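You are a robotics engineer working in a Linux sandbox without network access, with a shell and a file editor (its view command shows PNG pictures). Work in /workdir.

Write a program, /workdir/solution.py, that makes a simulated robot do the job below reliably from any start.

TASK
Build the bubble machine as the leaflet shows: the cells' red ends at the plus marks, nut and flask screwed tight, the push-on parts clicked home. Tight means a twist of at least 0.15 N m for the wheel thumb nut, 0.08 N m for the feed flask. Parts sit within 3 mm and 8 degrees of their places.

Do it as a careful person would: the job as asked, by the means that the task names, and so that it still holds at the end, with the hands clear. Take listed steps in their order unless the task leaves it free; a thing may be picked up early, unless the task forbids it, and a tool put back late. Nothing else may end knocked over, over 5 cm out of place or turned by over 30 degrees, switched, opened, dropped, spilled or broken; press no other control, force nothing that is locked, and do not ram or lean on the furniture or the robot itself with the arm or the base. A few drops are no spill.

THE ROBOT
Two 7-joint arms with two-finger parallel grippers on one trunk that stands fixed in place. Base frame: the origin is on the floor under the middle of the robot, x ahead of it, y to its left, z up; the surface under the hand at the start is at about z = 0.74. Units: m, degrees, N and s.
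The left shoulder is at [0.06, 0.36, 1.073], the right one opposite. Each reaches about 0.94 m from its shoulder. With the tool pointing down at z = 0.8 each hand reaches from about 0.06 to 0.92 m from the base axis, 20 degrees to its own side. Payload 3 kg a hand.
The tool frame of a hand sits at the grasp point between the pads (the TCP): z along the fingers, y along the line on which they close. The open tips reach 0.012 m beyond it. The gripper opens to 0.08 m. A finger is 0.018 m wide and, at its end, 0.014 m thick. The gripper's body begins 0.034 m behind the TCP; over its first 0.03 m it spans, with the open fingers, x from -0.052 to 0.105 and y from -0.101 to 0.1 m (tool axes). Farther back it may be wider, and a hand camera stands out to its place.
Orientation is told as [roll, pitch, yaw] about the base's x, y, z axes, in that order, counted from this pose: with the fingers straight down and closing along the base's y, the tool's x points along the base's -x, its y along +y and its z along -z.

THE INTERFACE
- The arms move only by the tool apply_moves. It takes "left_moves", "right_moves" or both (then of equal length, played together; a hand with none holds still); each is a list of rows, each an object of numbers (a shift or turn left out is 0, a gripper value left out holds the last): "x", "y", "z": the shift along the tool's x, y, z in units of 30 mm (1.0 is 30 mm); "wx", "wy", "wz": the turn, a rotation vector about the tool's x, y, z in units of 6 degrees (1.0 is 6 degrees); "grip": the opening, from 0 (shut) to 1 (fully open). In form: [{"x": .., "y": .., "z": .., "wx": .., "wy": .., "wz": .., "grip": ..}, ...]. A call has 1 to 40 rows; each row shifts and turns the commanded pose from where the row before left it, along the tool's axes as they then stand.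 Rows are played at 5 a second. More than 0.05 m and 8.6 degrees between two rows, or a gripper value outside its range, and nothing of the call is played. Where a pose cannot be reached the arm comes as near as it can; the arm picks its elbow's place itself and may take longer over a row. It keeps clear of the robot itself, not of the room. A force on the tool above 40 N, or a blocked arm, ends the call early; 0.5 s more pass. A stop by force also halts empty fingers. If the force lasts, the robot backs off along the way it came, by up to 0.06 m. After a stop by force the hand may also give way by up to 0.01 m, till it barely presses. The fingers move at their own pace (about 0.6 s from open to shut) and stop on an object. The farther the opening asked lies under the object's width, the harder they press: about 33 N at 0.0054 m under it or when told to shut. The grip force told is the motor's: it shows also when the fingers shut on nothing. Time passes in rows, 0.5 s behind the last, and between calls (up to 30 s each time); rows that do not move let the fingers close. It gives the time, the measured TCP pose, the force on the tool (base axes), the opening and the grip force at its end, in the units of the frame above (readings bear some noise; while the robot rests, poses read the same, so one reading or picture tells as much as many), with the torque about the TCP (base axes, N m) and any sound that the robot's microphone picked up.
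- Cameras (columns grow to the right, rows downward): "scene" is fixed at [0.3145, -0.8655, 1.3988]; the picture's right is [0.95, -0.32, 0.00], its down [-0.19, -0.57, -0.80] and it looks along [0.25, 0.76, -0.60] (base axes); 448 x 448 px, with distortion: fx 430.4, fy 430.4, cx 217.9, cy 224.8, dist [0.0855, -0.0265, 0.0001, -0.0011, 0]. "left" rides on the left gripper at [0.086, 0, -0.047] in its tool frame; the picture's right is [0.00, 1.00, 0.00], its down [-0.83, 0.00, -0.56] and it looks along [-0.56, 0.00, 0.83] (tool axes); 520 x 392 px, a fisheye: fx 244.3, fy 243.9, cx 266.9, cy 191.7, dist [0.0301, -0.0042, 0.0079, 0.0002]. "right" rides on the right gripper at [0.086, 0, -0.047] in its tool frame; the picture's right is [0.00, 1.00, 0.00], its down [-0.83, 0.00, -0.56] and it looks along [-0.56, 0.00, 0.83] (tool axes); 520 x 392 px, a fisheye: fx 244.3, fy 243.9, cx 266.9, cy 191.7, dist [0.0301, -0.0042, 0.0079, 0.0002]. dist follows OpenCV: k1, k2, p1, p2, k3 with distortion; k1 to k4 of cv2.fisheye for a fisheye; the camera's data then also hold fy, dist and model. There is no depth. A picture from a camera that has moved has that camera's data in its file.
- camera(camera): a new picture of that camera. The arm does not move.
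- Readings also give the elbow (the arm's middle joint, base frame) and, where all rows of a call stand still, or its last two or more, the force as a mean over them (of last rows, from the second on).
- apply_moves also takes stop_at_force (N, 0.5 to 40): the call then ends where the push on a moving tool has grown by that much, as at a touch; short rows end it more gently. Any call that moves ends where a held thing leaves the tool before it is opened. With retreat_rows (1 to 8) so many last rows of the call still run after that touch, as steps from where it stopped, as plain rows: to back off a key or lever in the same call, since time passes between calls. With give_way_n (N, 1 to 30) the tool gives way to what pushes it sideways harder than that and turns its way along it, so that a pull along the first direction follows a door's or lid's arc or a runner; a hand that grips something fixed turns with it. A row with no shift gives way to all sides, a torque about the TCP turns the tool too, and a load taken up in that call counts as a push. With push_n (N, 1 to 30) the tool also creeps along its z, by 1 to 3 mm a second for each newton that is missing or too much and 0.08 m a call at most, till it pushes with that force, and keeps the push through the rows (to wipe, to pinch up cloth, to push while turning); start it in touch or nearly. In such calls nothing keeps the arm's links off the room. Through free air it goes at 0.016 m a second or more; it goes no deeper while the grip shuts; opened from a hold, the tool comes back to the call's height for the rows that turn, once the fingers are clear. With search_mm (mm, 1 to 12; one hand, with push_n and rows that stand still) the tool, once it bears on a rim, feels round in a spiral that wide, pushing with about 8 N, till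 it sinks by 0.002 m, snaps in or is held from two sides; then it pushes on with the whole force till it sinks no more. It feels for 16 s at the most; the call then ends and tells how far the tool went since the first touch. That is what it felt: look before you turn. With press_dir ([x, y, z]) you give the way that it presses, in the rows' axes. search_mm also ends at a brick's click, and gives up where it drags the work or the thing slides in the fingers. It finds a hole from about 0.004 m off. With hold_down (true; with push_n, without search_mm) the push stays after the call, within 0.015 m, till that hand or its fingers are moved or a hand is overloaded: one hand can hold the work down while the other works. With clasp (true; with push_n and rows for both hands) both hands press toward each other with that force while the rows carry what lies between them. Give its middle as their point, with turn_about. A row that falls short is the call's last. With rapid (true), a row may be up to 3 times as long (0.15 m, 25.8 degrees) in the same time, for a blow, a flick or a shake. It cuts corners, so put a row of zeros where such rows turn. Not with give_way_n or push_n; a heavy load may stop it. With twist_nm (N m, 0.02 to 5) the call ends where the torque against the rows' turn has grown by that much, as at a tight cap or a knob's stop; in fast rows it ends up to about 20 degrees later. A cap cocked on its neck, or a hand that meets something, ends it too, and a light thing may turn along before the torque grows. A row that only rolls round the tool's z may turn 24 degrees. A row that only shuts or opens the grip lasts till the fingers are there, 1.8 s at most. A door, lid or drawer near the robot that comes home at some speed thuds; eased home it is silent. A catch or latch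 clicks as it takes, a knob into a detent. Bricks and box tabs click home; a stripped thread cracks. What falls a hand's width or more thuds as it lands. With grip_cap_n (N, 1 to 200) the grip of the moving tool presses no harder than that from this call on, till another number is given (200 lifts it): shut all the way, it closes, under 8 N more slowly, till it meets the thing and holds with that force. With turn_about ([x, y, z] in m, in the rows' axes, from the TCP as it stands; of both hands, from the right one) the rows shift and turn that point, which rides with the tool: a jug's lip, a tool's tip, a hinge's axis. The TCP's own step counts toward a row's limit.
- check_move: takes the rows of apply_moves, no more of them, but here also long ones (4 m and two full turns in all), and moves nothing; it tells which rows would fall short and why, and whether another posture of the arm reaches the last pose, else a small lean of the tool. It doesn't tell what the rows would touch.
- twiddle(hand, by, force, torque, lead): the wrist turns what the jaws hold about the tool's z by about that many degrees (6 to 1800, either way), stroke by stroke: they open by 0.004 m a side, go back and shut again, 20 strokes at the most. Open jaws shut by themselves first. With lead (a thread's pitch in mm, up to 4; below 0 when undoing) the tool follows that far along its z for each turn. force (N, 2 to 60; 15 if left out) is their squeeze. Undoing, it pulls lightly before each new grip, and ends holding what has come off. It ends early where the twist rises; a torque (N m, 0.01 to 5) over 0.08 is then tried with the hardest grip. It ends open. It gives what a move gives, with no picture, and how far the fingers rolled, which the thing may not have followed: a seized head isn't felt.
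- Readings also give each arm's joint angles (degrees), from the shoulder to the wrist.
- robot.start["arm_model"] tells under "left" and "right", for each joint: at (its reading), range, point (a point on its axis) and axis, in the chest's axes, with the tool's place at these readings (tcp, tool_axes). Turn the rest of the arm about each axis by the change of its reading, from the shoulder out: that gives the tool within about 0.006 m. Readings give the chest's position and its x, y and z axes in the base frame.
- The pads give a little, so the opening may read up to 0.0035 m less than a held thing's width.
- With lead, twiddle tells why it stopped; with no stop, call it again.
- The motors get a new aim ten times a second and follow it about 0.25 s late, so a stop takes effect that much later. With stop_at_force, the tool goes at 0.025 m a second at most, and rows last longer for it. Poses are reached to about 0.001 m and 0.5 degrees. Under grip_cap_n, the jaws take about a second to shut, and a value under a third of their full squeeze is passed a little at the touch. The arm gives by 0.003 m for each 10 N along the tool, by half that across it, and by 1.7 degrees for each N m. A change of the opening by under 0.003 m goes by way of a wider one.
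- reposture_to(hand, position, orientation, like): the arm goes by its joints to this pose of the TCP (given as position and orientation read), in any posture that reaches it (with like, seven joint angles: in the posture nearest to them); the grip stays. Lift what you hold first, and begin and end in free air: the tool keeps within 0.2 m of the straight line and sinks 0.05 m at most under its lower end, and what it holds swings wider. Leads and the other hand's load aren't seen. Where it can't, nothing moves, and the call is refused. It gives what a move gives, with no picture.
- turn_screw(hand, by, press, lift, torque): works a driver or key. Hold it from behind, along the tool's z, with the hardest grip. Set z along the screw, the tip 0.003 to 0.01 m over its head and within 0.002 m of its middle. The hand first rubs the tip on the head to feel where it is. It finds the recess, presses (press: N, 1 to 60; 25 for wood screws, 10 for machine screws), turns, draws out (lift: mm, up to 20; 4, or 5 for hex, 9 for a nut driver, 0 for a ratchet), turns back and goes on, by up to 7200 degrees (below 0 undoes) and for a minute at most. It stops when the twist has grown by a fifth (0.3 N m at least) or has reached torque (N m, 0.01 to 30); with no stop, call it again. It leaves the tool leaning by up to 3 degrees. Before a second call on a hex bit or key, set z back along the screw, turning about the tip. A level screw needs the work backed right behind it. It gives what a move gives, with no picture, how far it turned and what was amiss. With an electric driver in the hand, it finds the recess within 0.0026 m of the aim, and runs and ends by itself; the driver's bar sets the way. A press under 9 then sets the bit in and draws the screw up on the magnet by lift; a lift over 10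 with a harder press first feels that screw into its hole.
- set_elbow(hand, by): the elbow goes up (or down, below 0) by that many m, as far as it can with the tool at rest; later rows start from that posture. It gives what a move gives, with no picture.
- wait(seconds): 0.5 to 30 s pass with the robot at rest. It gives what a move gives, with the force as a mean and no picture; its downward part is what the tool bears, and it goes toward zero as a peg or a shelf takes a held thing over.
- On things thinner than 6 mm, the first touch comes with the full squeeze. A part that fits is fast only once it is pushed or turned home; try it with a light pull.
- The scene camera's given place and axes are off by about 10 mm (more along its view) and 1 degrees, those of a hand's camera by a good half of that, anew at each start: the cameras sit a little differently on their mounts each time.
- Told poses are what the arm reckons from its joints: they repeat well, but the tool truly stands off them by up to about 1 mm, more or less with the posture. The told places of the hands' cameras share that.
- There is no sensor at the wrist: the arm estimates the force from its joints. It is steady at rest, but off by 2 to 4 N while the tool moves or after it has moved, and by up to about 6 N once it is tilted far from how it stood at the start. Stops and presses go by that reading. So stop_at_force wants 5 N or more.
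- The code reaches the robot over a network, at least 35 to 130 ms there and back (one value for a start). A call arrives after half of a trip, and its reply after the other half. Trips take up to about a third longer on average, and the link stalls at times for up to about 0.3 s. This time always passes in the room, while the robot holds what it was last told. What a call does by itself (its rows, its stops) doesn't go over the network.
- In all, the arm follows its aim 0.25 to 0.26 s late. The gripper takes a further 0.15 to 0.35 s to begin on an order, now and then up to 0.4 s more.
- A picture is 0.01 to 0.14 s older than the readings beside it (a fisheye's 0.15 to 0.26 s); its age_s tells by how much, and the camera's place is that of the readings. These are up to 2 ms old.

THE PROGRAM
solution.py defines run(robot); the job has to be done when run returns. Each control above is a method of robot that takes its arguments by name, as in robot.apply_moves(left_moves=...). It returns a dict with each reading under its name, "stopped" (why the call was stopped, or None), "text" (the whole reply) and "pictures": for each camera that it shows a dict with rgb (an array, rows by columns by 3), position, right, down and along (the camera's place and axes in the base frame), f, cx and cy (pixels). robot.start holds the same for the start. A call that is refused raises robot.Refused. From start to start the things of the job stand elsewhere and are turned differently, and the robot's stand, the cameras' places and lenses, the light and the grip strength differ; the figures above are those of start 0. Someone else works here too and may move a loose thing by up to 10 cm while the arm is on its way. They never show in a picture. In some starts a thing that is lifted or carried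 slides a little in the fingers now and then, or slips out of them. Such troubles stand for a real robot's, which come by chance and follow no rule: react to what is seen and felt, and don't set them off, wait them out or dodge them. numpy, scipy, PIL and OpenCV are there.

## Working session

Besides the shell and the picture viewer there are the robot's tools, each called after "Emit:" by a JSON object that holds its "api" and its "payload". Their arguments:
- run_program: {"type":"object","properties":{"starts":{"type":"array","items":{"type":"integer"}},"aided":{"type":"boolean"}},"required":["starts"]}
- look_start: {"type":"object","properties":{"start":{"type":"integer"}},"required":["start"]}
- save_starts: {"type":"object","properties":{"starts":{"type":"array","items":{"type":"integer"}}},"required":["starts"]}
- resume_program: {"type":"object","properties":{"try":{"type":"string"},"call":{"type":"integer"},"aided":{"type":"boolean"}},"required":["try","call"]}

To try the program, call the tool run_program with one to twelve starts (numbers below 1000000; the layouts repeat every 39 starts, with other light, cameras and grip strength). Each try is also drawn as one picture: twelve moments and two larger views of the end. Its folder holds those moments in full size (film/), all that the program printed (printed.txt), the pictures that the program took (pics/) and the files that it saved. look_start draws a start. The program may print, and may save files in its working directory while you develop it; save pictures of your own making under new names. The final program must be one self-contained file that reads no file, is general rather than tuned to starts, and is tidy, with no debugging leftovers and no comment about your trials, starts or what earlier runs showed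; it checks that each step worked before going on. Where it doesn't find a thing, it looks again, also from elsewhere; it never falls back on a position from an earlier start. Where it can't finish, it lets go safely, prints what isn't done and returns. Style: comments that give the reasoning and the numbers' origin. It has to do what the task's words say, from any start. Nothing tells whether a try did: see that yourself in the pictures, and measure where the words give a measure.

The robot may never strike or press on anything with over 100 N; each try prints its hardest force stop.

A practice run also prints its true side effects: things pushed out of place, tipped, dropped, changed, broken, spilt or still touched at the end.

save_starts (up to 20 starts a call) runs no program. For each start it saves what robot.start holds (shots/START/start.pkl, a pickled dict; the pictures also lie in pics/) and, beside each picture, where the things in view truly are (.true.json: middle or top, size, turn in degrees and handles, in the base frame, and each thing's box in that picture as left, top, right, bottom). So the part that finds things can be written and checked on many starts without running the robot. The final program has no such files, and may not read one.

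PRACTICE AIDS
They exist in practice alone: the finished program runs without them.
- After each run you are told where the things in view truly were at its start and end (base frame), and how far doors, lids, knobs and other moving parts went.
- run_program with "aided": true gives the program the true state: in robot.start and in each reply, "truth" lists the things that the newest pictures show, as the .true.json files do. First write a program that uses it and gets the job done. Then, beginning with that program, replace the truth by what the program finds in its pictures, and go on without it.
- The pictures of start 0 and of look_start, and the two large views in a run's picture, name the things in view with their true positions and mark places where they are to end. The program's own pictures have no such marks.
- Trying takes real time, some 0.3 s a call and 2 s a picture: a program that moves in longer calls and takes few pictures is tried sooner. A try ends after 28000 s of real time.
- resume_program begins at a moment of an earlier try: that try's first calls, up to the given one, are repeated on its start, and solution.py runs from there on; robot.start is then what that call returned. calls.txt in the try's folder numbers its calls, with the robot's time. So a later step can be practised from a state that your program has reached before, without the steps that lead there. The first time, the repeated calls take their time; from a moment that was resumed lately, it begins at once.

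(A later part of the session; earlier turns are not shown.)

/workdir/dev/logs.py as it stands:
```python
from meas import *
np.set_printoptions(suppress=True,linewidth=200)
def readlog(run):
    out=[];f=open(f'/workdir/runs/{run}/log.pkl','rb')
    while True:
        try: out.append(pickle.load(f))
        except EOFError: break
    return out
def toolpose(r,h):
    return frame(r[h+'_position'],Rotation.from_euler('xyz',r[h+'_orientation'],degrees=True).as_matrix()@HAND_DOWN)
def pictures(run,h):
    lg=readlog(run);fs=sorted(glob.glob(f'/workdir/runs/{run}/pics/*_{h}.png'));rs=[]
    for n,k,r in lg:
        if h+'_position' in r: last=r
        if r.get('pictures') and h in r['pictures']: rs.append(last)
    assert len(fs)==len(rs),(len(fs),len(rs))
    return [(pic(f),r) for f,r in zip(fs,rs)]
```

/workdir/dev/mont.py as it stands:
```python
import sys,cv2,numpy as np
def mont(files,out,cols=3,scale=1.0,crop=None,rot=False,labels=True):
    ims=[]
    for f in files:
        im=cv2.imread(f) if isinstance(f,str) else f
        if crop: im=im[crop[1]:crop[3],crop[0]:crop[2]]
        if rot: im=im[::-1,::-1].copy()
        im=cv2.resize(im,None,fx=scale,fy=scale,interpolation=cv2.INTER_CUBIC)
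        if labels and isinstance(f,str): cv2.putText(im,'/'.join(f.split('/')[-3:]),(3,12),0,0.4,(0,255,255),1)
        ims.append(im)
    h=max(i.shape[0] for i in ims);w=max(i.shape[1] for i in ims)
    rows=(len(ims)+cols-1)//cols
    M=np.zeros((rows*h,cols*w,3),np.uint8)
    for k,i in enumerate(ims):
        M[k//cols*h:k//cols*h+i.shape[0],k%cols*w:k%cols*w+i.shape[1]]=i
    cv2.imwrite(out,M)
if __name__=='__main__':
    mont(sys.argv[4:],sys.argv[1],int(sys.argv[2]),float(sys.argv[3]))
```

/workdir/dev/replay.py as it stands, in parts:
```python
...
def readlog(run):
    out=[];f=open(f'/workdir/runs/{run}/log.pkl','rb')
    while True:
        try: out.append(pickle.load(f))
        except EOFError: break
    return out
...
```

```bash
cd /workdir; cat src/40_view* src/45_fit* src/47_find*
```

```text
# ---------------------------------------------------------------- pictures

TABLE_Z = 0.74
CAMERA_MOUNT = frame((0.086, 0, -0.047), turn("z", 90) @ turn("x", -34.24))      # as told, in the tool's frame


class Lens:
    """The fisheye of a hand camera (OpenCV's model) and the way it sits on the tool."""

    def __init__(self, picture):
        self.focal = np.array([picture["f"], picture["fy"]], float)
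        self.centre = np.array([picture["cx"], picture["cy"]], float)
        self.angles = np.linspace(0, 1.6, 3201)
        self.radii = self.angles * np.polyval([*np.array(picture["dist"])[3::-1], 1.0], self.angles ** 2)
        self.error = np.eye(4)          # the true camera in the told camera's frame

    def project(self, local):
        off_axis = np.hypot(local[..., 0], local[..., 1]) + 1e-12
        radius = np.interp(np.arctan2(off_axis, local[..., 2]), self.angles, self.radii)
        return self.centre + self.focal * local[..., :2] * (radius / off_axis)[..., None]

    def rays(self, pixels):
        flat = (pixels - self.centre) / self.focal
        radius = np.linalg.norm(flat, axis=-1, keepdims=True) + 1e-12
        angle = np.interp(radius, self.radii, self.angles)
        return np.concatenate([flat / radius * np.sin(angle), np.cos(angle)], axis=-1)


class View:
    """One picture of a hand camera, with the tool's pose and the gripper's opening at that time."""

    def __init__(self, picture, lens, tool, opening):
        self.lens, self.tool, self.opening = lens, tool, opening
        self.rgb = np.asarray(picture["rgb"], np.float32)
        self.told = tool @ CAMERA_MOUNT
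        self.gripper = (gripper_shape(round(opening / MM)), tool)

    @property
    def pose(self):
        return self.told @ self.lens.error

    @property
    def eye(self):
        return self.pose[:3, 3]

    def project(self, points):
        return self.lens.project(carry(inverse(self.pose), points))

    def rays(self, pixels):
        return self.lens.rays(pixels) @ self.pose[:3, :3].T

    def shows(self, pixels, margin=4):
        """Whether pixels lie in the picture and inside the lens's circle (1.12 rad off the axis)."""
        size = np.array(self.rgb.shape[1::-1])
        return (((pixels > margin) & (pixels < size - 1 - margin)).all(axis=-1)
                & (np.linalg.norm((pixels - self.lens.centre) / self.lens.focal, axis=-1) < 1.12))

    def sample(self, pixels, image=None):
        grid = np.asarray(pixels, np.float32).reshape(len(pixels), -1, 2)
        values = cv2.remap(self.rgb if image is None else image, grid, None, cv2.INTER_CUBIC,
                           borderMode=cv2.BORDER_REPLICATE)
        return values.reshape(np.shape(pixels)[:-1] + (-1,))

    def tones(self):
        """Log colours over those of the table top nearby, which takes out exposure, colour cast and uneven light."""
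        logs = np.log(cv2.GaussianBlur(self.rgb, (0, 0), 0.7) + 6)
        red, blue = logs[..., 0] - logs[..., 1], logs[..., 2] - logs[..., 1]
        # The table is the commonest pale green.
        counts, *bounds = np.histogram2d(red.ravel(), blue.ravel(), 35, [[-0.35, 0], [-0.42, -0.07]])
        peak = np.unravel_index(cv2.GaussianBlur(counts, (0, 0), 1.5).argmax(), counts.shape)
        weight = np.exp(-((red - bounds[0][peak[0]]) ** 2 + (blue - bounds[1][peak[1]]) ** 2) / (2 * 0.04 ** 2))
        sums = np.dstack([logs * weight[..., None], weight]).astype(np.float32)
        small = cv2.GaussianBlur(cv2.resize(sums, None, fx=0.25, fy=0.25, interpolation=cv2.INTER_AREA), (0, 0), 5)
        sums = cv2.resize(small, sums.shape[1::-1]) + 0.05 * sums.mean(axis=(0, 1))
        return logs - sums[..., :3] / sums[..., 3:]


def likeness(tones, paint):
    """How much tones look like a paint, from 0 to 1.

    Blur mixes a paint with the table and gloss whitens it, so its hue may be paler than the given one. Its
    brightness has wide limits, since it changes with the way a face is turned.
    """
    *colour, darker, lighter = PAINTS[paint]
    hue, level = np.array(colour, np.float32) - np.float32(np.mean(colour)), np.mean(colour)
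    brightness = tones.mean(axis=-1)
    hues, strength = tones - brightness[..., None], float(np.linalg.norm(hue))
    share = np.clip(hues @ hue / max(strength ** 2, 1e-9), 0.7, 1.3)
    slack = 0.07 if paint == "steel" else 0.035 + 0.11 * strength           # steel takes on the hue of the room
    miss = ((hues - share[..., None] * hue) ** 2).sum(axis=-1) / slack ** 2
    miss += ((brightness - np.clip(brightness, level - darker, level + lighter)) / 0.15) ** 2
    return (1 - likeness(tones, "table") if paint == "steel" else 1) / (1 + miss ** 2)


def cast_scene(bodies, eye, rays):
    """What rays meet among (shape, pose) bodies on the table: distance, body, colour and the face's normal."""
    with np.errstate(divide="ignore"):
        depth = np.where(rays[:, 2] < 0, (TABLE_Z - 3 * MM - eye[2]) / rays[:, 2], np.inf)
    owner, colour, normal = np.full(len(rays), -1), np.zeros((len(rays), 3)), np.tile(UP, (len(rays), 1))
    for index, (shape, pose) in enumerate(bodies):
        to = carry(pose, shape.middle) - eye
        reach = to @ to - shape.radius ** 2
        which = np.flatnonzero(rays @ to >= math.sqrt(reach)) if reach > 0 else np.arange(len(rays))
        if len(which):
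            t, piece, n = shape.cast(carry(inverse(pose), eye), rays[which] @ pose[:3, :3])
            nearer = t < depth[which]
            which = which[nearer]
            depth[which], owner[which], normal[which] = t[nearer], index, n[nearer] @ pose[:3, :3].T
            colour[which] = np.array([PAINTS[p][:3] for p in shape.paints])[piece[nearer]]
    return depth, owner, colour, normal


def hue_first(log_colour):
    """Log colours with the brightness cut to a quarter, since shade changes it far more than the hue."""
    return log_colour - 0.75 * log_colour.mean(axis=-1, keepdims=True)


class Edges:
    """The visible edges of one body in one view, and where the picture shows them."""

    def __init__(self, view, shape, pose, others=(), only=None):
        """With only, a test of points in the shape's frame, the shape is a piece of the gripper itself."""
        eye = view.eye
        points, ways = shape.edges(carry(inverse(pose), eye))
        if only:
            points, ways = points[only(points)], ways[only(points)]
        world = carry(pose, points)
        pixels = view.project(world)
        along = view.project(world + MM * ways @ pose[:3, :3].T) - pixels
        bodies = [(shape, pose), *([] if only else [view.gripper]), *others]
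        distance = np.linalg.norm(world - eye, axis=1)
        seen = np.flatnonzero(view.shows(pixels) & (np.linalg.norm(along, axis=1) > 0.15))
        seen = seen[cast_scene(bodies, eye, unit(world[seen] - eye))[0] > distance[seen] - 0.3 * MM]
        across = unit(along[seen]) @ np.array([[0.0, 1.0], [-1.0, 0.0]])
        sides = [cast_scene(bodies, eye, view.rays(pixels[seen] + s * across)) for s in (-0.8, 0.8)]
        (depth_a, owner_a, colour_a, normal_a), (depth_b, owner_b, colour_b, normal_b) = sides
        # Light comes mostly from above: upright faces are darker, and so is what lies deeper behind an edge.
        shade = 0.45 * (abs(normal_b[:, 2]) - abs(normal_a[:, 2]))
        self.plain = (colour_a == colour_b).all(axis=1)
        behind = np.clip((np.minimum(depth_a, 9) - np.minimum(depth_b, 9)) / (3 * MM), -1, 1)
        shade += np.where(self.plain & (abs(behind) == 1), 0.25 * behind, 0)
        expected = hue_first(colour_b - colour_a + shade[:, None])
        keep = (np.linalg.norm(expected, axis=1) > 0.06) & (owner_a != 1) & (owner_b != 1)
        self.view, self.points, self.pixels = view, points[seen][keep], pixels[seen][keep]
        self.index = seen[keep]
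        self.across, self.expected, self.plain = across[keep], expected[keep], self.plain[keep]
        self.found, self.trust = self.pixels, np.zeros(len(self.pixels))

    def search(self, pose, reach):
        """Looks across each edge, up to reach pixels from where the pose puts it, for the expected step."""
        if not len(self.points):
            return
        pixels = self.view.project(carry(pose, self.points))
        steps = np.arange(-reach - 2, reach + 2.01, 0.5)
        line = pixels[:, None] + steps[:, None] * self.across[:, None]
        along = self.across[:, None, ::-1] * (0.8, -0.8)
        profile = np.maximum(self.view.sample(np.stack([line - along, line, line + along], axis=2)).mean(axis=2), 0)
        slope = np.linalg.norm(profile[:, 2:] - profile[:, :-2], axis=2)[:, 2:-2]
        logs = hue_first(np.log(profile + 10))
        agree = np.einsum("nsc,nc->ns", logs[:, 6:] - logs[:, :-6], self.expected)
        agree = np.where(self.plain[:, None], abs(agree), agree)       # which face is the lighter depends on the lamps
        agree = np.clip(1.6 * agree / (self.expected ** 2).sum(axis=1, keepdims=True), 0, 1)[:, 1:-1]
        left, middle, right = slope[:, :-2], slope[:, 1:-1], slope[:, 2:]
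        steps = steps[4:-4]
        merit = (agree ** 2 * np.sqrt(middle) * ((middle >= left) & (middle > right))
                 * np.exp(-0.5 * (steps / reach) ** 2))
        best = np.arange(len(merit)), merit.argmax(axis=1)
        bend = np.minimum(left[best] - 2 * middle[best] + right[best], -1e-6)
        offset = steps[best[1]] + np.clip(0.25 * (left[best] - right[best]) / bend, -0.25, 0.25)
        self.found = pixels + offset[:, None] * self.across
        self.trust = (agree[best] * np.clip(middle[best] / 12, 0, 1) * (merit[best] > 0)
                      * np.where(self.plain, 0.3 * (reach < 3), 1.0))

    def misses(self, pose, camera=None):
        """How many pixels each edge lies from the step found for it."""
        to_camera = inverse(self.view.pose if camera is None else camera) @ pose
        return ((self.view.lens.project(carry(to_camera, self.points)) - self.found) * self.across).sum(axis=1)
# ---------------------------------------------------------------- finding and measuring

FLAT = (0, 1, 5)            # the freedoms of a thing that lies on the table: x, y and yaw
ALL_SIX = (0, 1, 2, 3, 4, 5)


class Patch:
    """A level square of the scene as one view shows it, on a grid that all views share."""

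    def __init__(self, view, middle, cells, step, hiding=()):
        line = np.arange(-cells, cells + 1) * step
        self.points = middle + np.stack([*np.meshgrid(line, line, indexing="ij"), np.zeros((len(line),) * 2)], axis=-1)
        self.eye, self.rays = view.eye, unit(self.points - view.eye)
        pixels = view.project(self.points)
        self.tones = view.sample(pixels, view.tones)
        self.depth, owner, *_ = (values.reshape(pixels.shape[:2] + values.shape[1:]) for values in
                                 cast_scene([view.gripper, *hiding], self.eye, self.rays.reshape(-1, 3)))
        self.depth[owner < 0] = np.inf
        self.seen = view.shows(pixels) & (owner != 0)
        self.table = likeness(self.tones, "table")


def match(views, shape, poses, span, hiding=()):
    """Slides each of some poses over the table by up to span and returns the best (score, pose).

    The score is the share of the outline's inside that has the shape's paints, less what shows bare table there and
    what spills over into a rim around it: near 1 for a true find, under a half for a false one.
    """
    step = max(1.2 * MM, shape.radius / 28)
    middle = np.mean([carry(pose, shape.middle) for pose in poses], axis=0)
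    height = max(np.ptp(carry(pose, shape.crease_points)[:, 2]) for pose in poses)
    slide, paints = math.ceil(span / step), sorted(set(shape.paints) - {"mirror"})
    codes = np.array([paints.index(paint) if paint in paints else -1 for paint in shape.paints] + [-1])
    gains = np.zeros((len(poses), 2 * slide + 1, 2 * slide + 1))
    areas, whole = np.zeros_like(gains), np.zeros(len(poses))
    for view in views:
        slant = min(2.0, np.linalg.norm((middle - view.eye)[:2]) / abs(view.eye[2] - middle[2]))
        patch = Patch(view, middle, math.ceil((shape.radius + 0.6 * height * slant) / step) + 4 + slide, step, hiding)
        inner = (slice(slide, -slide or None),) * 2
        likes = [likeness(patch.tones, paint) for paint in paints]
        own = np.max(likes, axis=0)
        layers = np.dstack([*(0.7 * like + 0.3 * own - patch.table for like in likes), -own, np.ones_like(own)])
        layers = (layers * patch.seen[..., None]).astype(np.float32)
        rays = patch.rays[inner]
        for i, pose in enumerate(poses):
            depth, piece, _ = shape.cast(carry(inverse(pose), patch.eye), rays.reshape(-1, 3) @ pose[:3, :3])
            code = codes[piece].reshape(rays.shape[:2])
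            away = cv2.distanceTransform((piece < 0).reshape(code.shape).astype(np.uint8), cv2.DIST_L2, 3)
            whole[i] = max(whole[i], (code >= 0).sum())
            code[depth.reshape(code.shape) > patch.depth[inner] + MM] = -1
            masks = [*(code == k for k in range(len(paints))), (away > 1.5) & (away < 4), code >= 0]
            sums = [cv2.matchTemplate(layers[..., k], mask.astype(np.float32), cv2.TM_CCORR)
                    for k, mask in enumerate(masks)]
            gains[i] += sum(sums[:-1])
            areas[i] += sums[-1]
    # Less than half an outline seen, in all the views together, is too little to go by.
    scores = gains / np.maximum(areas, 0.5 * whole[:, None, None] + 1)
    i, x, y = np.unravel_index(scores.argmax(), scores.shape)
    return float(scores[i, x, y]), shifted(poses[i], np.array([x - slide, y - slide, 0]) * step)


def slopes(function, count, step=1e-6):
    """The derivatives of a function of so many numbers at zero, as columns, and its value there."""
    value = function(np.zeros(count))
    return np.column_stack([(function(step * way) - value) / step for way in np.eye(count)]), value


def robust_step(jacobian, misses, trust, reach, stiffness, offset):
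    """The least-squares step that ignores stray edges; stiffness and offset describe what was known before."""
    step = np.zeros(jacobian.shape[1])
    for scale in (1, 1, 0.7, 0.7, 0.5, 0.5):
        weight = trust / (1 + ((misses + jacobian @ step) / max(0.6, scale * reach / 2)) ** 2) ** 2
        normal = jacobian.T @ (jacobian * weight[:, None]) + np.diag(stiffness ** 2)
        step = -np.linalg.solve(normal, jacobian.T @ (weight * misses) + stiffness ** 2 * offset)
    return step


def fit(views, shape, pose, free=FLAT, others=(), reaches=(5, 3, 2, 2), axes=None, doubt=(0.02, 0.3)):
    """Moves a pose till the shape's edges lie on those in the views. Returns it and the share of edges that agree.

    It shifts along and turns about the chosen ones of the given axes (else the room's), through the shape's middle.
    doubt is how far the first pose may be off, in m and rad.
    """
    pivot = frame(carry(pose, shape.middle), axes)
    local, free, total = inverse(pivot) @ pose, list(free), np.zeros(len(free))
    stiffness = np.broadcast_to(1 / np.array(doubt, float).reshape(2, -1), (2, 3)).ravel()[free]

    def moved(step):
        six = np.zeros(6)
        six[free] = total + step
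        return pivot @ nudge(six) @ local

    for turn_number, reach in enumerate(reaches):
        pose = moved(0)
        if turn_number % 2 == 0:
            edges = [Edges(view, shape, pose, others) for view in views]
        for edge in edges:
            edge.search(pose, reach)
        # The errors of neighbouring edges go together: at best they count as ten readings of half a pixel.
        trust = np.concatenate([edge.trust for edge in edges])
        trust *= 40 / max(40, trust.sum())
        jacobian, misses = slopes(lambda step: np.concatenate([edge.misses(moved(step)) for edge in edges]), len(free))
        total += robust_step(jacobian, misses, trust, reach, stiffness, total)
    pose = moved(0)
    return pose, agreement(edges, pose)


def agreement(edges, pose, plain=False):
    """The share of the edges between two colours, or of all, that were found within a pixel of where they belong."""
    hits = np.concatenate([((abs(e.misses(pose)) < 1) & (e.trust > 0.15))[~e.plain | plain] for e in edges])
    return float(hits.sum() / max(len(hits), 20))


def agreement_at(views, shape, pose, others=()):
    """The share of all the edges that the views show where a pose puts them."""
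    edges = [Edges(view, shape, pose, others) for view in views]
    for edge in edges:
        edge.search(pose, 2)
    return agreement(edges, pose, plain=True)
class Chart:
    """The table from above at some height over it, as several views show it together."""

    STEP = 5 * MM

    def __init__(self, views, height, hiding=(), middle=(0.6, 0.0), reach=0.75):
        self.patches = [Patch(view, np.array([*middle, TABLE_Z + height]), int(reach / self.STEP), self.STEP, hiding)
                        for view in views]
        self.points = self.patches[0].points
        # A view counts by the number of its pixels that fall on a cell.
        self.weights = [(patch.seen & np.isinf(patch.depth)) / np.linalg.norm(self.points - patch.eye, axis=-1) ** 3
                        for patch in self.patches]
        self.layers = {}

    def layer(self, paint):
        if paint not in self.layers:
            total = sum(weight * likeness(patch.tones, paint) for patch, weight in zip(self.patches, self.weights))
            self.layers[paint] = (total / (sum(self.weights) + 1e-3)).astype(np.float32)
        return self.layers[paint]

    def spots(self, paint, radius, taken=()):
        """The places where a patch of paint of about that radius stands out from the table top, clearest first."""
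        own, cells = self.layer(paint).copy(), radius / self.STEP
        for i, j in np.round((np.reshape(taken, (-1, 3)) - self.points[0, 0])[:, :2] / self.STEP).astype(int):
            own[max(i - 1, 0):max(i + 2, 0), max(j - 1, 0):max(j + 2, 0)] = 0
        merit = cv2.GaussianBlur(own, (0, 0), 0.4 * cells) - cv2.GaussianBlur(own, (0, 0), 1.2 * cells)
        merit *= cv2.GaussianBlur(self.layer("table"), (0, 0), 2 * cells) > 0.15
        while merit.max() > 0.02:
            i, j = np.unravel_index(merit.argmax(), merit.shape)
            yield self.points[i, j]
            cv2.circle(merit, (int(j), int(i)), int(cells + 1), 0, -1)


def best_views(views, point, count, hiding=()):
    """The nearest views that show a point unhidden."""
    def shows(view):
        depth = cast_scene([view.gripper, *hiding], view.eye, unit(point - view.eye)[None])[0][0]
        return view.shows(view.project(point), 12) and depth > np.linalg.norm(point - view.eye) - 15 * MM

    return [view for view in sorted(views, key=lambda v: np.linalg.norm(v.eye - point)) if shows(view)][:count]


def find_leaflet(views, base):
    """The leaflet's pose, from its foot: a line as long as the sheet, with table before it and paper behind it.

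    Only a line up to 0.42 m behind the base counts: farther off the sheet is in nobody's way, and the table ends there.
    """
    chart = Chart(views, 0, middle=base[:2, 3], reach=0.55)
    size, length = len(chart.points), int(0.435 / chart.STEP)
    out = chart.points[..., :2] - base[:2, 3]
    near = (out[..., 0] > 0.08) & (np.linalg.norm(out, axis=-1) < 0.42)
    found = []
    for yaw in range(-40, 41, 2):
        warp = cv2.getRotationMatrix2D((size // 2, size // 2), -yaw, 1)
        paper, table = (cv2.warpAffine(chart.layer(paint), warp, (size, size)) for paint in ("white", "table"))
        foot = np.roll(paper, -1, axis=0) * np.roll(table, 1, axis=0)
        merit = near * (2 * cv2.blur(foot, (length, 1)) - 1.5 * cv2.blur(foot, (length * 3 // 2, 1)))
        cell = np.unravel_index(merit.argmax(), merit.shape)
        at = chart.points[size // 2, size // 2] + turn("z", yaw) @ [*(np.array(cell) - size // 2), 0] * chart.STEP
        found.append((merit[cell], upright(*at, yaw - 90)))
    merit, pose = max(found, key=lambda entry: entry[0])
    return pose if merit > 0.2 else None


def find_plate(views):
    """The rough pose of the base's plate, which leaves open which end is which."""
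    shape, found = SHAPES["plate"], []
    for spot in itertools.islice(Chart(views, DECK * MM).spots("purple", 0.11), 2):
        near = best_views(views, spot, 2)
        if near:
            pose = match(near, shape, [upright(*spot[:2], TABLE_Z, yaw) for yaw in range(0, 180, 6)], 0.05)[1]
            found.append(match(near, shape, [pose @ upright(0, 0, 0, yaw) for yaw in range(-4, 5)], 0.015))
    score, pose = max(found, key=lambda entry: entry[0], default=(0, None))
    return pose if score > 0.5 else None


def right_way_round(views, pose):
    """Of the two ways that the base may stand on its plate's outline, the one whose post and sockets are seen."""
    return max((pose, pose @ upright(0, 0, 0, 180)), key=lambda way: agreement_at(views, SHAPES["base"], way))


def fingertip_edges(view):
    """The two sharp edges of each finger's pad: its tip, and the line along its white backing."""
    def sharp(points):
        outward = (abs(points[:, 1]) - view.opening / 2) / MM
        return (points[:, 0] > 8.9 * MM) & (points[:, 2] > -4 * MM) & (outward > 1.3) & (outward < 10)

    return Edges(view, fingertip_shape(view.opening / MM), view.tool, only=sharp)


def calibrate(views, shape, pose, reaches):
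    """Finds how a camera truly sits on its hand from views of the base. Returns the base's pose and the agreement.

    The told mount may be off by 15 mm and a degree, which makes views from several sides disagree about the base.
    Once it is within a few pixels, the fingertips pin it down where it matters most: at the TCP.
    """
    lens = views[0].lens
    stiffness = 1 / np.array([0.02, 0.02, 0.001, 0.2, 0.01, 0.01, 0.01, 0.015, 0.015, 0.015])

    def moved(step):
        return pose @ nudge(np.r_[step[:3], 0, 0, step[3]])

    def misses(step):
        return np.concatenate([edge.misses(moved(step) if edge in edges else edge.view.tool,
                                           edge.view.pose @ nudge(step[4:])) for edge in edges + tips])

    for turn_number, reach in enumerate(reaches):
        if turn_number % 3 == 0:
            edges = [Edges(view, shape, pose) for view in views]
            tips = [fingertip_edges(view) for view in views if reach <= 4]
        for edge in edges + tips:
            edge.search(pose if edge in edges else edge.view.tool, reach)
        offset = np.r_[0, 0, pose[2, 3] - TABLE_Z, 0, twist_of(lens.error)]
        # The views' own places are off by a quarter of a mm, so their many edges count as a tenth as many.
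        trust = np.concatenate([edge.trust * (0.1 if edge in edges else 0.5) for edge in edges + tips])
        step = robust_step(*slopes(misses, 10), trust, reach, stiffness, offset)
        pose, lens.error = moved(step), lens.error @ nudge(step[4:])
    return pose, agreement(edges, pose)
```

```bash
cd /workdir/dev; cat lib.py; sed -n 1,60p cal5.py; python - <<'E'
from replay import *
lg=readlog('009_start6')
for n in (200,199,559):
    print(n,lg[n][0],lg[n][1] if lg[n][0]!='apply_moves' else '')
    t=lg[n][2].get('truth'); print(type(t)); print(t)
E
```

```text
import os;os.environ.setdefault("OMP_NUM_THREADS","1");os.environ.setdefault("OPENBLAS_NUM_THREADS","1")
import glob,os,json,pickle,sys
def loadsrc(upto='99'):
    g={"note":lambda *a:None}
    for f in sorted(glob.glob('/workdir/src/*.py')):
        if os.path.basename(f)[:2]<=upto: exec(compile(open(f).read(),f,'exec'),g)
    return g
from logs import *
from mont import mont
def crop(v,P,size,out=330,gain=1.3):
    P=np.array(P);e=v.pose[:3,3];z=unit(P-e);x=unit(np.cross(z,UP+[1e-3,0,0]));y=np.cross(z,x)
    g=(np.arange(out)/out-.5)*size;pts=P+g[None,:,None]*x+g[:,None,None]*y
    return np.clip(v.sample(v.project(pts))[:,:,::-1]*gain,0,255).astype(np.uint8)
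RUNS5=['005_start3','005_start8','005_start9','005_start16','005_start23','005_start33']
def views5(run):
    f=f'cache_{run}.pkl';c=pickle.load(open(f,'rb')) if os.path.exists(f) else None
    lg=readlog(run);t=[t for t in lg[0][2]['truth'] if t['name']=='machine base'][0];out={};poses={}
    for h in ('right','left'):
        P=pictures(run,h)[1:];L=Lens(P[0][0]);V=[View(p,L,toolpose(r,h),r[h+'_gripper_width']) for p,r in P];out[h]=V
        if c: L.error=c[h];continue
        W=[v for v in V if v.opening>.07];pose,_=calibrate(W,SHAPES['plate'],upright(*t['centre'][:2],.74,t['yaw']),(16,12,8,5,3,2));poses[h],_=calibrate(W,SHAPES['base'],pose,(4,3,2,2,2))
    if not c:
        c={h:out[h][0].lens.error for h in out};c['base']=poses['right'];pickle.dump(c,open(f,'wb'))
    return out['right']+out['left'],c['base']
NAME={'battery cell':'cell','wheel gearbox':'gearbox','drip dish':'dish','foam wick':'wick','bubble wand':'wand','wheel hub':'hub','battery cover':'cover','speed knob':'knob','fan motor':'motor','machine base':'base'}
def truepose(t):
    k=NAME[t['name']];p=upright(*t['centre'][:2],.74,t['yaw'])
    if k=='wand': p=p@frame((-.0265,0,0))
    if k=='cell': p=upright(*t['centre'],t['yaw'])@frame(axes=turn('y',90))@frame((0,0,-.025))
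    return k,p
if __name__=='__main__':
    for r in RUNS5: views5(r)
200 camera {'camera': 'right'}
<class 'list'>
[{'name': 'machine base', 'centre': [0.643, -0.052, 0.792], 'size': [0.267, 0.14, 0.105], 'yaw': -89.0, 'tilt': 0, 'foot_top_z': [0.74, 0.845]}, {'name': 'battery cell', 'centre': [0.586, -0.075, 0.767], 'size': [0.05, 0.014, 0.014], 'yaw': -141.0, 'tilt': 67, 'foot_top_z': [0.758, 0.776]}, {'name': 'battery cell', 'centre': [0.6, -0.008, 0.767], 'size': [0.05, 0.014, 0.014], 'yaw': -89.0, 'tilt': 0, 'foot_top_z': [0.76, 0.774]}, {'name': 'wheel gearbox', 'centre': [0.66, 0.153, 0.785], 'size': [0.036, 0.024, 0.091], 'yaw': 119.0, 'tilt': 0, 'foot_top_z': [0.74, 0.831]}, {'name': 'drip dish', 'centre': [0.555, 0.377, 0.753], 'size': [0.052, 0.052, 0.026], 'yaw': -25.0, 'tilt': 0, 'foot_top_z': [0.74, 0.766]}, {'name': 'foam wick', 'centre': [0.724, 0.247, 0.766], 'size': [0.026, 0.026, 0.052], 'yaw': -29.0, 'tilt': 0, 'foot_top_z': [0.74, 0.792]}, {'name': 'bubble wand', 'centre': [0.8, -0.29, 0.747], 'size': [0.067, 0.034, 0.014], 'yaw': -69.0, 'tilt': 0, 'foot_top_z': [0.74, 0.754]}, {'name': 'bubble wand', 'centre': [0.496, -0.508, 0.747], 'size': [0.067, 0.034, 0.014], 'yaw': 174.0, 'tilt': 0, 'foot_top_z': [0.74, 0.754]}, {'name': 'bubble wand', 'centre': [0.822, -0.089, 0.747], 'size': [0.067, 0.034, 0.014], 'yaw': 14.0, 'tilt': 0, 'foot_top_z': [0.74, 0.754]}, {'name': 'bubble wand', 'centre': [0.491, -0.294, 0.747], 'size': [0.067, 0.034, 0.014], 'yaw': 27.0, 'tilt': 0, 'foot_top_z': [0.74, 0.754]}, {'name': 'bubble wand', 'centre': [0.497, -0.149, 0.747], 'size': [0.067, 0.034, 0.014], 'yaw': 29.0, 'tilt': 0, 'foot_top_z': [0.74, 0.754]}, {'name': 'bubble wand', 'centre': [0.709, -0.457, 0.747], 'size': [0.067, 0.034, 0.014], 'yaw': -57.0, 'tilt':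 0, 'foot_top_z': [0.74, 0.754]}, {'name': 'wheel hub', 'centre': [0.698, -0.298, 0.749], 'size': [0.082, 0.082, 0.018], 'yaw': -93.0, 'tilt': 0, 'foot_top_z': [0.74, 0.758]}, {'name': 'battery cover', 'centre': [0.599, -0.041, 0.797], 'size': [0.13, 0.032, 0.02], 'yaw': -89.0, 'tilt': 0, 'foot_top_z': [0.787, 0.807]}, {'name': 'speed knob', 'centre': [0.598, 0.057, 0.769], 'size': [0.022, 0.022, 0.018], 'yaw': 12.0, 'tilt': 0, 'foot_top_z': [0.76, 0.778]}, {'name': 'fan motor', 'centre': [0.631, 0.273, 0.759], 'size': [0.024, 0.024, 0.038], 'yaw': 94.0, 'tilt': 0, 'foot_top_z': [0.74, 0.778]}]
199 wait {'seconds': 0.5}
<class 'list'>
[{'name': 'machine base', 'centre': [0.643, -0.052, 0.792], 'size': [0.267, 0.14, 0.105], 'yaw': -89.0, 'tilt': 0, 'foot_top_z': [0.74, 0.845]}, {'name': 'battery cell', 'centre': [0.586, -0.075, 0.767], 'size': [0.05, 0.014, 0.014], 'yaw': -141.0, 'tilt': 67, 'foot_top_z': [0.758, 0.776]}, {'name': 'battery cell', 'centre': [0.6, -0.008, 0.767], 'size': [0.05, 0.014, 0.014], 'yaw': -89.0, 'tilt': 0, 'foot_top_z': [0.76, 0.774]}, {'name': 'wheel gearbox', 'centre': [0.66, 0.153, 0.785], 'size': [0.036, 0.024, 0.091], 'yaw': 119.0, 'tilt': 0, 'foot_top_z': [0.74, 0.831]}, {'name': 'drip dish', 'centre': [0.555, 0.377, 0.753], 'size': [0.052, 0.052, 0.026], 'yaw': -25.0, 'tilt': 0, 'foot_top_z': [0.74, 0.766]}, {'name': 'foam wick', 'centre': [0.724, 0.247, 0.766], 'size': [0.026, 0.026, 0.052], 'yaw': -29.0, 'tilt': 0, 'foot_top_z': [0.74, 0.792]}, {'name': 'bubble wand', 'centre': [0.8, -0.29, 0.747], 'size': [0.067, 0.034, 0.014], 'yaw': -69.0, 'tilt': 0, 'foot_top_z': [0.74, 0.754]}, {'name': 'bubble wand', 'centre': [0.496, -0.508, 0.747], 'size': [0.067, 0.034, 0.014], 'yaw': 174.0, 'tilt': 0, 'foot_top_z': [0.74, 0.754]}, {'name': 'bubble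 wand', 'centre': [0.822, -0.089, 0.747], 'size': [0.067, 0.034, 0.014], 'yaw': 14.0, 'tilt': 0, 'foot_top_z': [0.74, 0.754]}, {'name': 'bubble wand', 'centre': [0.491, -0.294, 0.747], 'size': [0.067, 0.034, 0.014], 'yaw': 27.0, 'tilt': 0, 'foot_top_z': [0.74, 0.754]}, {'name': 'bubble wand', 'centre': [0.497, -0.149, 0.747], 'size': [0.067, 0.034, 0.014], 'yaw': 29.0, 'tilt': 0, 'foot_top_z': [0.74, 0.754]}, {'name': 'bubble wand', 'centre': [0.709, -0.457, 0.747], 'size': [0.067, 0.034, 0.014], 'yaw': -57.0, 'tilt': 0, 'foot_top_z': [0.74, 0.754]}, {'name': 'wheel hub', 'centre': [0.698, -0.298, 0.749], 'size': [0.082, 0.082, 0.018], 'yaw': -93.0, 'tilt': 0, 'foot_top_z': [0.74, 0.758]}, {'name': 'battery cover', 'centre': [0.599, -0.041, 0.797], 'size': [0.13, 0.032, 0.02], 'yaw': -89.0, 'tilt': 0, 'foot_top_z': [0.787, 0.807]}, {'name': 'speed knob', 'centre': [0.598, 0.057, 0.769], 'size': [0.022, 0.022, 0.018], 'yaw': 12.0, 'tilt': 0, 'foot_top_z': [0.76, 0.778]}, {'name': 'fan motor', 'centre': [0.631, 0.273, 0.759], 'size': [0.024, 0.024, 0.038], 'yaw': 94.0, 'tilt': 0, 'foot_top_z': [0.74, 0.778]}]
559 camera {'camera': 'right'}
<class 'list'>
[{'name': 'machine base', 'centre': [0.637, -0.057, 0.792], 'size': [0.267, 0.14, 0.105], 'yaw': -90.0, 'tilt': 0, 'foot_top_z': [0.74, 0.845]}, {'name': 'battery cell', 'centre': [0.43, -0.035, 0.747], 'size': [0.05, 0.014, 0.014], 'yaw': -114.0, 'tilt': 14, 'foot_top_z': [0.739, 0.755]}, {'name': 'battery cell', 'centre': [0.594, -0.013, 0.767], 'size': [0.05, 0.014, 0.014], 'yaw': -90.0, 'tilt': 1, 'foot_top_z': [0.76, 0.774]}, {'name': 'wheel gearbox', 'centre': [0.662, -0.045, 0.805], 'size': [0.036, 0.024, 0.091], 'yaw': 90.0, 'tilt': 0, 'foot_top_z': [0.76, 0.851]}, {'name': 'drip dish', 'centre': [0.663, -0.121, 0.773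], 'size': [0.052, 0.052, 0.026], 'yaw': -2.0, 'tilt': 0, 'foot_top_z': [0.76, 0.786]}, {'name': 'foam wick', 'centre': [0.663, -0.121, 0.79], 'size': [0.026, 0.026, 0.052], 'yaw': -87.0, 'tilt': 0, 'foot_top_z': [0.764, 0.816]}, {'name': 'bubble wand', 'centre': [0.612, -0.074, 0.828], 'size': [0.067, 0.034, 0.014], 'yaw': -150.0, 'tilt': 4, 'foot_top_z': [0.818, 0.837]}, {'name': 'bubble wand', 'centre': [0.663, -0.104, 0.828], 'size': [0.067, 0.034, 0.014], 'yaw': -90.0, 'tilt': 4, 'foot_top_z': [0.818, 0.837]}, {'name': 'bubble wand', 'centre': [0.663, 0.014, 0.828], 'size': [0.067, 0.034, 0.014], 'yaw': 90.0, 'tilt': 4, 'foot_top_z': [0.818, 0.837]}, {'name': 'bubble wand', 'centre': [0.713, -0.016, 0.828], 'size': [0.067, 0.034, 0.014], 'yaw': 30.0, 'tilt': 4, 'foot_top_z': [0.818, 0.837]}, {'name': 'bubble wand', 'centre': [0.612, -0.016, 0.855], 'size': [0.067, 0.034, 0.014], 'yaw': 151.0, 'tilt': 1, 'foot_top_z': [0.847, 0.862]}, {'name': 'bubble wand', 'centre': [0.709, -0.457, 0.747], 'size': [0.067, 0.034, 0.014], 'yaw': -57.0, 'tilt': 0, 'foot_top_z': [0.74, 0.754]}, {'name': 'wheel hub', 'centre': [0.663, -0.045, 0.827], 'size': [0.082, 0.082, 0.018], 'yaw': -90.0, 'tilt': 0, 'foot_top_z': [0.818, 0.836]}, {'name': 'battery cover', 'centre': [0.594, -0.046, 0.77], 'size': [0.13, 0.032, 0.02], 'yaw': -90.0, 'tilt': 0, 'foot_top_z': [0.76, 0.78]}, {'name': 'speed knob', 'centre': [0.594, 0.052, 0.769], 'size': [0.022, 0.022, 0.018], 'yaw': 11.0, 'tilt': 0, 'foot_top_z': [0.76, 0.778]}, {'name': 'fan motor', 'centre': [0.662, 0.029, 0.779], 'size': [0.024, 0.024, 0.038], 'yaw': 4.0, 'tilt': 0, 'foot_top_z': [0.76, 0.798]}]
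```

```bash
cd /workdir; cat runs/009_start6/printed.txt | tail -30; sed -n 100,112p runs/009_start6/calls.txt | cut -c1-250
```

```text
the left hand was stopped in row 7 (left hand): the held thing left the tool; the commanded pose is now the measured one; trying again
the left hand was stopped in row 5 (left hand): the held thing left the tool; the commanded pose is now the measured one; trying again
the battery cover wouldn't go home; trying again
the foam wick wouldn't go home; trying again
100 228.8 s apply_moves
101 229.9 s wait
102 230.0 s camera
103 231.4 s apply_moves
104 234.0 s apply_moves
105 237.2 s apply_moves
106 238.8 s apply_moves
107 245.3 s apply_moves
108 247.8 s apply_moves
109 249.5 s wait
110 250.9 s apply_moves
111 252.5 s apply_moves
112 258.4 s apply_moves
```

```bash
cd /workdir/dev; cat > show.py <<'E'
"""show.py run a b : calls a..b"""
from replay import *
def extra(r): return ' | '.join(l for l in r['text'].split('\n') if l and not l.startswith(('left_','right_','clock','chest')) and 'joints allow' not in l)
def show(run,a,b,names=()):
    lg=readlog(run)
    for n in range(a,b+1):
        name,kw,r=lg[n]
        side='left' if ('left_moves' in kw or kw.get('hand')=='left' or kw.get('camera')=='left') else 'right' if ('right_moves' in kw or kw.get('hand')=='right' or kw.get('camera')=='right') else side if n>a else 'right'
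        k={x:(len(v) if x.endswith('moves') else v) for x,v in kw.items()}
        if side+'_position' in r:
            print(n,name,k,'t',r['clock'],np.round(np.array(r[side+'_position'])*1000,1),r[side+'_orientation'],'F',r[side+'_force'],'w',round(r[side+'_gripper_width']*1000,1),r[side+'_grasp_force'],extra(r)[:150])
        else: print(n,name,k)
        if name=='camera':
            for t in r.get('truth',[]):
                if any(x in t['name'] for x in names): print('      ',t['name'],t['centre'],t['yaw'],t['tilt'])
if __name__=='__main__': show(sys.argv[1],int(sys.argv[2]),int(sys.argv[3]),sys.argv[4:])
E
python show.py 009_start6 85 118 cell; python show.py 009_start8 434 446 nut
```

```text
85 apply_moves {'left_moves': 10, 'stop_at_force': 7.0} t 187.6 [458.6 324.8 753.3] [0.2, -0.3, 88.9] F [0.5, 2.0, -3.6] w 36.0 0.0 
86 apply_moves {'left_moves': 1, 'grip_cap_n': 30.0} t 190.8 [458.5 324.9 753.5] [0.0, 0.0, 88.8] F [1.5, 0.8, -2.9] w 13.0 23.5 
87 apply_moves {'left_moves': 5} t 192.4 [458.1 325.3 778.2] [0.0, 0.0, 88.8] F [0.0, 0.5, -4.6] w 13.0 23.7 
88 apply_moves {'left_moves': 27} t 194.6 [477.2 271.7 844.2] [0.3, -0.1, 65.3] F [0.8, 1.2, -1.9] w 0.0 31.7 stopped in row 7 (left hand): the held thing left the tool; the commanded pose is now the measured one
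89 wait {'seconds': 1.0} t 196.2 [476.8 273.8 844.1] [0.3, -0.1, 65.5] F [0.3, 1.1, -3.7] w 0.0 31.8 
90 apply_moves {'left_moves': 1} t 197.5 [476.7 273.8 844.1] [0.3, -0.1, 65.5] F [0.8, 1.0, -3.6] w 36.0 0.1 
91 apply_moves {'left_moves': 5} t 199.3 [477.8 273.7 888.9] [0.3, 0.0, 65.5] F [-0.6, -0.3, -2.4] w 36.0 0.0 
92 apply_moves {'left_moves': 27} t 205.4 [485.7 302.9 942.8] [0.1, -0.2, -106.6] F [-1.1, 0.9, -1.8] w 80.0 0.1 
93 set_elbow {'hand': 'left', 'by': 0.3} t 207.6 [485.6 303.  943. ] [0.1, -0.2, -106.5] F [-0.5, 2.8, -2.5] w 80.0 0.0 left hand out of reach, approached as far as the arm can: row 1
94 wait {'seconds': 0.5} t 208.7 [485.7 303.1 943.1] [0.1, -0.2, -106.6] F [2.0, 2.0, -4.1] w 80.0 0.1 
95 camera {'camera': 'left'}
       battery cell [0.457, 0.319, 0.747] 97.0 108
       battery cell [0.6, -0.008, 0.767] -89.0 0
96 apply_moves {'left_moves': 20} t 213.7 [446.8 266.5 943.5] [0.1, -0.4, 12.8] F [1.7, 0.5, -4.7] w 80.0 0.1 
97 wait {'seconds': 0.5} t 214.8 [446.8 266.5 943.4] [0.1, -0.4, 12.8] F [2.8, 1.8, -4.0] w 80.0 0.1 
98 camera {'camera': 'left'}
       battery cell [0.457, 0.319, 0.747] 97.0 108
       battery cell [0.6, -0.008, 0.767] -89.0 0
99 apply_moves {'left_moves': 14} t 222.3 [455.8 319.5 943. ] [0.3, -0.1, 97.7] F [-0.2, 0.7, -1.0] w 35.1 0.0 
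100 apply_moves {'left_moves': 10, 'stop_at_force': 10.5} t 228.8 [456.7 319.5 798. ] [0.0, 0.2, 97.6] F [0.9, 2.4, -2.2] w 35.1 0.0 
101 wait {'seconds': 0.5} t 229.9 [456.7 319.5 798.2] [0.0, 0.2, 97.6] F [0.4, 2.1, -3.2] w 35.1 0.1 
102 camera {'camera': 'left'}
       battery cell [0.457, 0.319, 0.747] 97.0 108
       battery cell [0.6, -0.008, 0.767] -89.0 0
103 apply_moves {'left_moves': 2} t 231.4 [456.9 319.5 788.8] [0.0, 0.2, 97.6] F [0.4, 0.0, -1.8] w 35.1 0.0 
104 apply_moves {'left_moves': 10, 'stop_at_force': 7.0} t 234.0 [456.7 319.9 753.8] [-0.3, -0.1, 97.5] F [0.7, 0.6, -2.8] w 35.1 0.1 
105 apply_moves {'left_moves': 1, 'grip_cap_n': 30.0} t 237.2 [456.7 320.1 753.7] [-0.3, -0.1, 97.6] F [-0.1, 0.5, -0.7] w 13.0 24.7 
106 apply_moves {'left_moves': 5} t 238.8 [456.6 319.8 778.5] [-0.3, -0.1, 97.6] F [1.6, 0.5, -4.2] w 13.0 24.4 
107 apply_moves {'left_moves': 28} t 245.3 [600.1 -74.6 844. ] [-0.1, -0.1, -89.0] F [1.4, 1.9, -3.3] w 13.0 24.7 
108 apply_moves {'left_moves': 5, 'stop_at_force': 10.5} t 247.8 [599.5 -73.7 803.8] [-0.2, 0.0, -89.0] F [0.5, 1.3, -4.2] w 0.0 31.3 stopped in row 5 (left hand): the held thing left the tool; the commanded pose is now the measured one
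109 wait {'seconds': 1.0} t 249.5 [599.5 -73.7 804.1] [-0.2, 0.0, -89.0] F [0.4, 0.9, -2.4] w 0.0 31.9 
110 apply_moves {'left_moves': 1} t 250.9 [599.5 -73.7 804.1] [-0.2, 0.0, -89.0] F [1.4, 0.4, -2.8] w 36.0 0.1 
111 apply_moves {'left_moves': 5} t 252.5 [599.6 -74.  849. ] [-0.2, 0.0, -89.0] F [0.4, 1.0, -4.7] w 36.0 0.0 
112 apply_moves {'left_moves': 26} t 258.4 [ 359.5  560.2 1059.3] [0.0, 0.0, -0.1] F [0.8, 1.4, -3.8] w 36.0 0.1 
113 apply_moves {'right_moves': 24} t 263.9 [615.8 -99.4 943.1] [0.1, 0.0, 123.1] F [2.8, 0.9, 3.2] w 80.0 0.1 
114 wait {'seconds': 0.5} t 265.0 [615.8 -99.4 943.3] [0.0, 0.0, 123.1] F [2.8, 0.9, 2.9] w 80.0 0.1 
115 camera {'camera': 'right'}
       battery cell [0.587, -0.075, 0.767] -141.0 67
       battery cell [0.6, -0.008, 0.767] -89.0 0
116 apply_moves {'right_moves': 20} t 270.1 [568.7 -75.5 943.1] [0.0, 0.1, 3.0] F [0.3, -0.7, 2.2] w 80.0 0.0 
117 wait {'seconds': 0.5} t 271.2 [568.7 -75.6 943.1] [0.0, 0.1, 3.0] F [0.5, -0.8, 1.8] w 80.0 0.0 
118 camera {'camera': 'right'}
       battery cell [0.587, -0.075, 0.767] -141.0 67
       battery cell [0.6, -0.008, 0.767] -89.0 0
434 apply_moves {'right_moves': 10, 'stop_at_force': 7.0} t 870.8 [ 604.5 -275.9  757.6] [0.1, -0.4, 80.2] F [0.1, -0.8, 1.3] w 48.6 0.0 
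435 apply_moves {'right_moves': 1, 'grip_cap_n': 30.0} t 873.6 [ 604.5 -275.8  757.6] [0.1, -0.4, 80.2] F [0.3, -0.5, 1.7] w 26.7 25.9 
436 apply_moves {'right_moves': 5} t 875.1 [ 604.3 -276.5  782.5] [0.1, -0.4, 80.2] F [0.1, 0.8, -1.6] w 26.7 25.7 
437 apply_moves {'right_moves': 15} t 878.0 [ 564.7 -109.5  897.3] [0.2, -0.1, 73.7] F [-0.8, 1.9, 2.1] w 0.0 12.0 heard: thud | stopped in row 12 (right hand): the held thing left the tool; the commanded pose is now the measured one
438 wait {'seconds': 1.0} t 879.6 [ 564.9 -111.9  897.3] [0.0, 0.2, 73.5] F [0.1, 2.1, 0.6] w 0.0 33.5 
439 apply_moves {'right_moves': 1} t 881.0 [ 564.9 -111.9  897.4] [0.0, 0.2, 73.5] F [0.1, 2.1, 1.0] w 48.6 0.1 
440 apply_moves {'right_moves': 5} t 882.5 [ 565.  -111.7  942.2] [0.0, 0.1, 73.5] F [-2.0, 1.2, 0.4] w 48.6 0.0 
441 apply_moves {'right_moves': 10} t 885.5 [ 580.3 -138.7  942.8] [0.0, 0.1, 121.2] F [-3.1, 0.8, 0.1] w 79.8 0.1 
442 wait {'seconds': 0.5} t 886.6 [ 580.3 -138.7  942.8] [0.0, 0.1, 121.2] F [-2.9, 0.9, 0.9] w 79.8 0.1 
443 camera {'camera': 'right'}
444 apply_moves {'right_moves': 20} t 891.3 [ 534.2 -112.5  943.4] [0.0, -0.2, 1.1] F [-2.2, -0.3, -0.3] w 79.8 0.0 
445 wait {'seconds': 0.5} t 892.4 [ 534.2 -112.6  943.3] [0.0, -0.2, 1.1] F [-1.7, 0.1, -0.6] w 79.8 0.0 
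446 camera {'camera': 'right'}
```

```bash
cd /workdir/runs; for r in 009_*; do echo $r; ls -l --time-style=full-iso $r | awk '{print $7,$9}' | tr '\n' ' '; echo; ls -l --time-style=full-iso $r/pics | awk '{print $7,$9}' | sort | sed -n '2p;$p'; ls $r/pics | wc -l; tail -1 $r/calls.txt; done
```

```text
009_start0
  00:00:00.000000000 calls.txt 19:24:20.534343442 film 00:00:00.000000000 film.png 19:23:33.364691921 log.pkl 19:23:29.298345743 notes.txt 19:23:28.912173735 pics 18:48:13.492280674 printed.txt 18:48:10.946467042 solution.py 
00:00:00.000000000 000_left.json
00:00:00.000000000 561_right.png
180
509 1172.5 s apply_moves
009_start23
  00:00:00.000000000 calls.txt 19:29:11.370330381 film 00:00:00.000000000 film.png 19:28:17.546414235 log.pkl 19:28:13.330332988 notes.txt 19:28:12.852640128 pics 19:10:34.339751812 printed.txt 18:48:07.944608646 solution.py 
00:00:00.000000000 000_left.json
00:00:00.000000000 689_right.png
190
632 1459.7 s apply_moves
009_start6
  00:00:00.000000000 calls.txt 19:33:36.594318470 film 00:00:00.000000000 film.png 19:32:33.707756083 log.pkl 19:32:27.934321554 notes.txt 19:32:27.664147614 pics 19:12:24.854878647 printed.txt 18:48:10.739559049 solution.py 
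00:00:00.000000000 000_left.json
00:00:00.000000000 708_left.png
232
651 1564.2 s apply_moves
009_start8
  00:00:00.000000000 calls.txt 19:24:01.246344308 film 00:00:00.000000000 film.png 19:23:10.845501846 log.pkl 19:23:05.218346825 notes.txt 19:23:04.916768607 pics 19:12:11.007169701 printed.txt 18:48:09.980240600 solution.py 
00:00:00.000000000 000_left.json
00:00:00.000000000 558_left.png
184
506 1219.9 s apply_moves
```

```bash
cd /workdir/dev; python - <<'E'
from replay import *
import collections
for run in ('009_start0','009_start8'):
    lg=readlog(run);t=0;acc=collections.Counter();cnt=collections.Counter()
    for name,kw,r in lg[1:]:
        if 'clock' not in r: continue
        key=name+(' stop' if 'stop_at_force' in kw else ' push' if 'push_n' in kw else ' grip' if 'grip_cap_n' in kw else '')
        acc[key]+=r['clock']-t;cnt[key]+=1;t=r['clock']
    print(run,{k:(cnt[k],round(v)) for k,v in acc.items()})
E
```

```text
009_start0 {'apply_moves': (200, 522), 'wait': (87, 95), 'apply_moves stop': (99, 267), 'apply_moves grip': (24, 35), 'apply_moves push': (8, 46), 'twiddle': (4, 207)}
009_start8 {'apply_moves': (198, 531), 'wait': (91, 98), 'apply_moves stop': (96, 291), 'set_elbow': (2, 3), 'apply_moves grip': (24, 59), 'apply_moves push': (2, 24), 'twiddle': (4, 214)}
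```

```bash
cd /workdir/runs; for r in 005_* 006_* 007_* 008_*; do echo $r $(ls -l --time-style=full-iso $r | awk '$9=="solution.py"||$9=="log.pkl"{print substr($7,1,8),$9}' | tr '\n' ' ') $(tail -1 $r/calls.txt); done; nproc; free -m; cd ../dev; time python replay.py 009_start8
```

```text
005_start16 15:55:42 log.pkl 15:53:43 solution.py 93 108.4 s apply_moves
005_start23 15:55:42 log.pkl 15:53:42 solution.py 93 104.1 s apply_moves
005_start3 15:55:41 log.pkl 15:53:42 solution.py 93 105.5 s apply_moves
005_start33 15:55:42 log.pkl 15:53:44 solution.py 93 104.0 s apply_moves
005_start8 15:56:13 log.pkl 15:54:18 solution.py 93 104.7 s apply_moves
005_start9 15:56:19 log.pkl 15:54:16 solution.py 93 113.5 s apply_moves
006_start9 16:21:39 log.pkl 16:18:44 solution.py 109 198.6 s apply_moves
007_start33 17:49:13 log.pkl 17:28:55 solution.py 431 785.1 s camera
007_start9 17:50:03 log.pkl 17:28:54 solution.py 431 749.1 s apply_moves
008_start9 18:12:47 log.pkl 17:55:30 solution.py 398 633.9 s apply_moves
2
               total        used        free      shared  buff/cache   available
Mem:            3987         357        3625          13         226        3629
Swap:              0           0           0
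the battery cell isn't where it was; trying again
the right hand was stopped in row 12 (right hand): the held thing left the tool; the commanded pose is now the measured one; trying again
real	1m14.962s
user	1m13.840s
sys	0m0.816s
```

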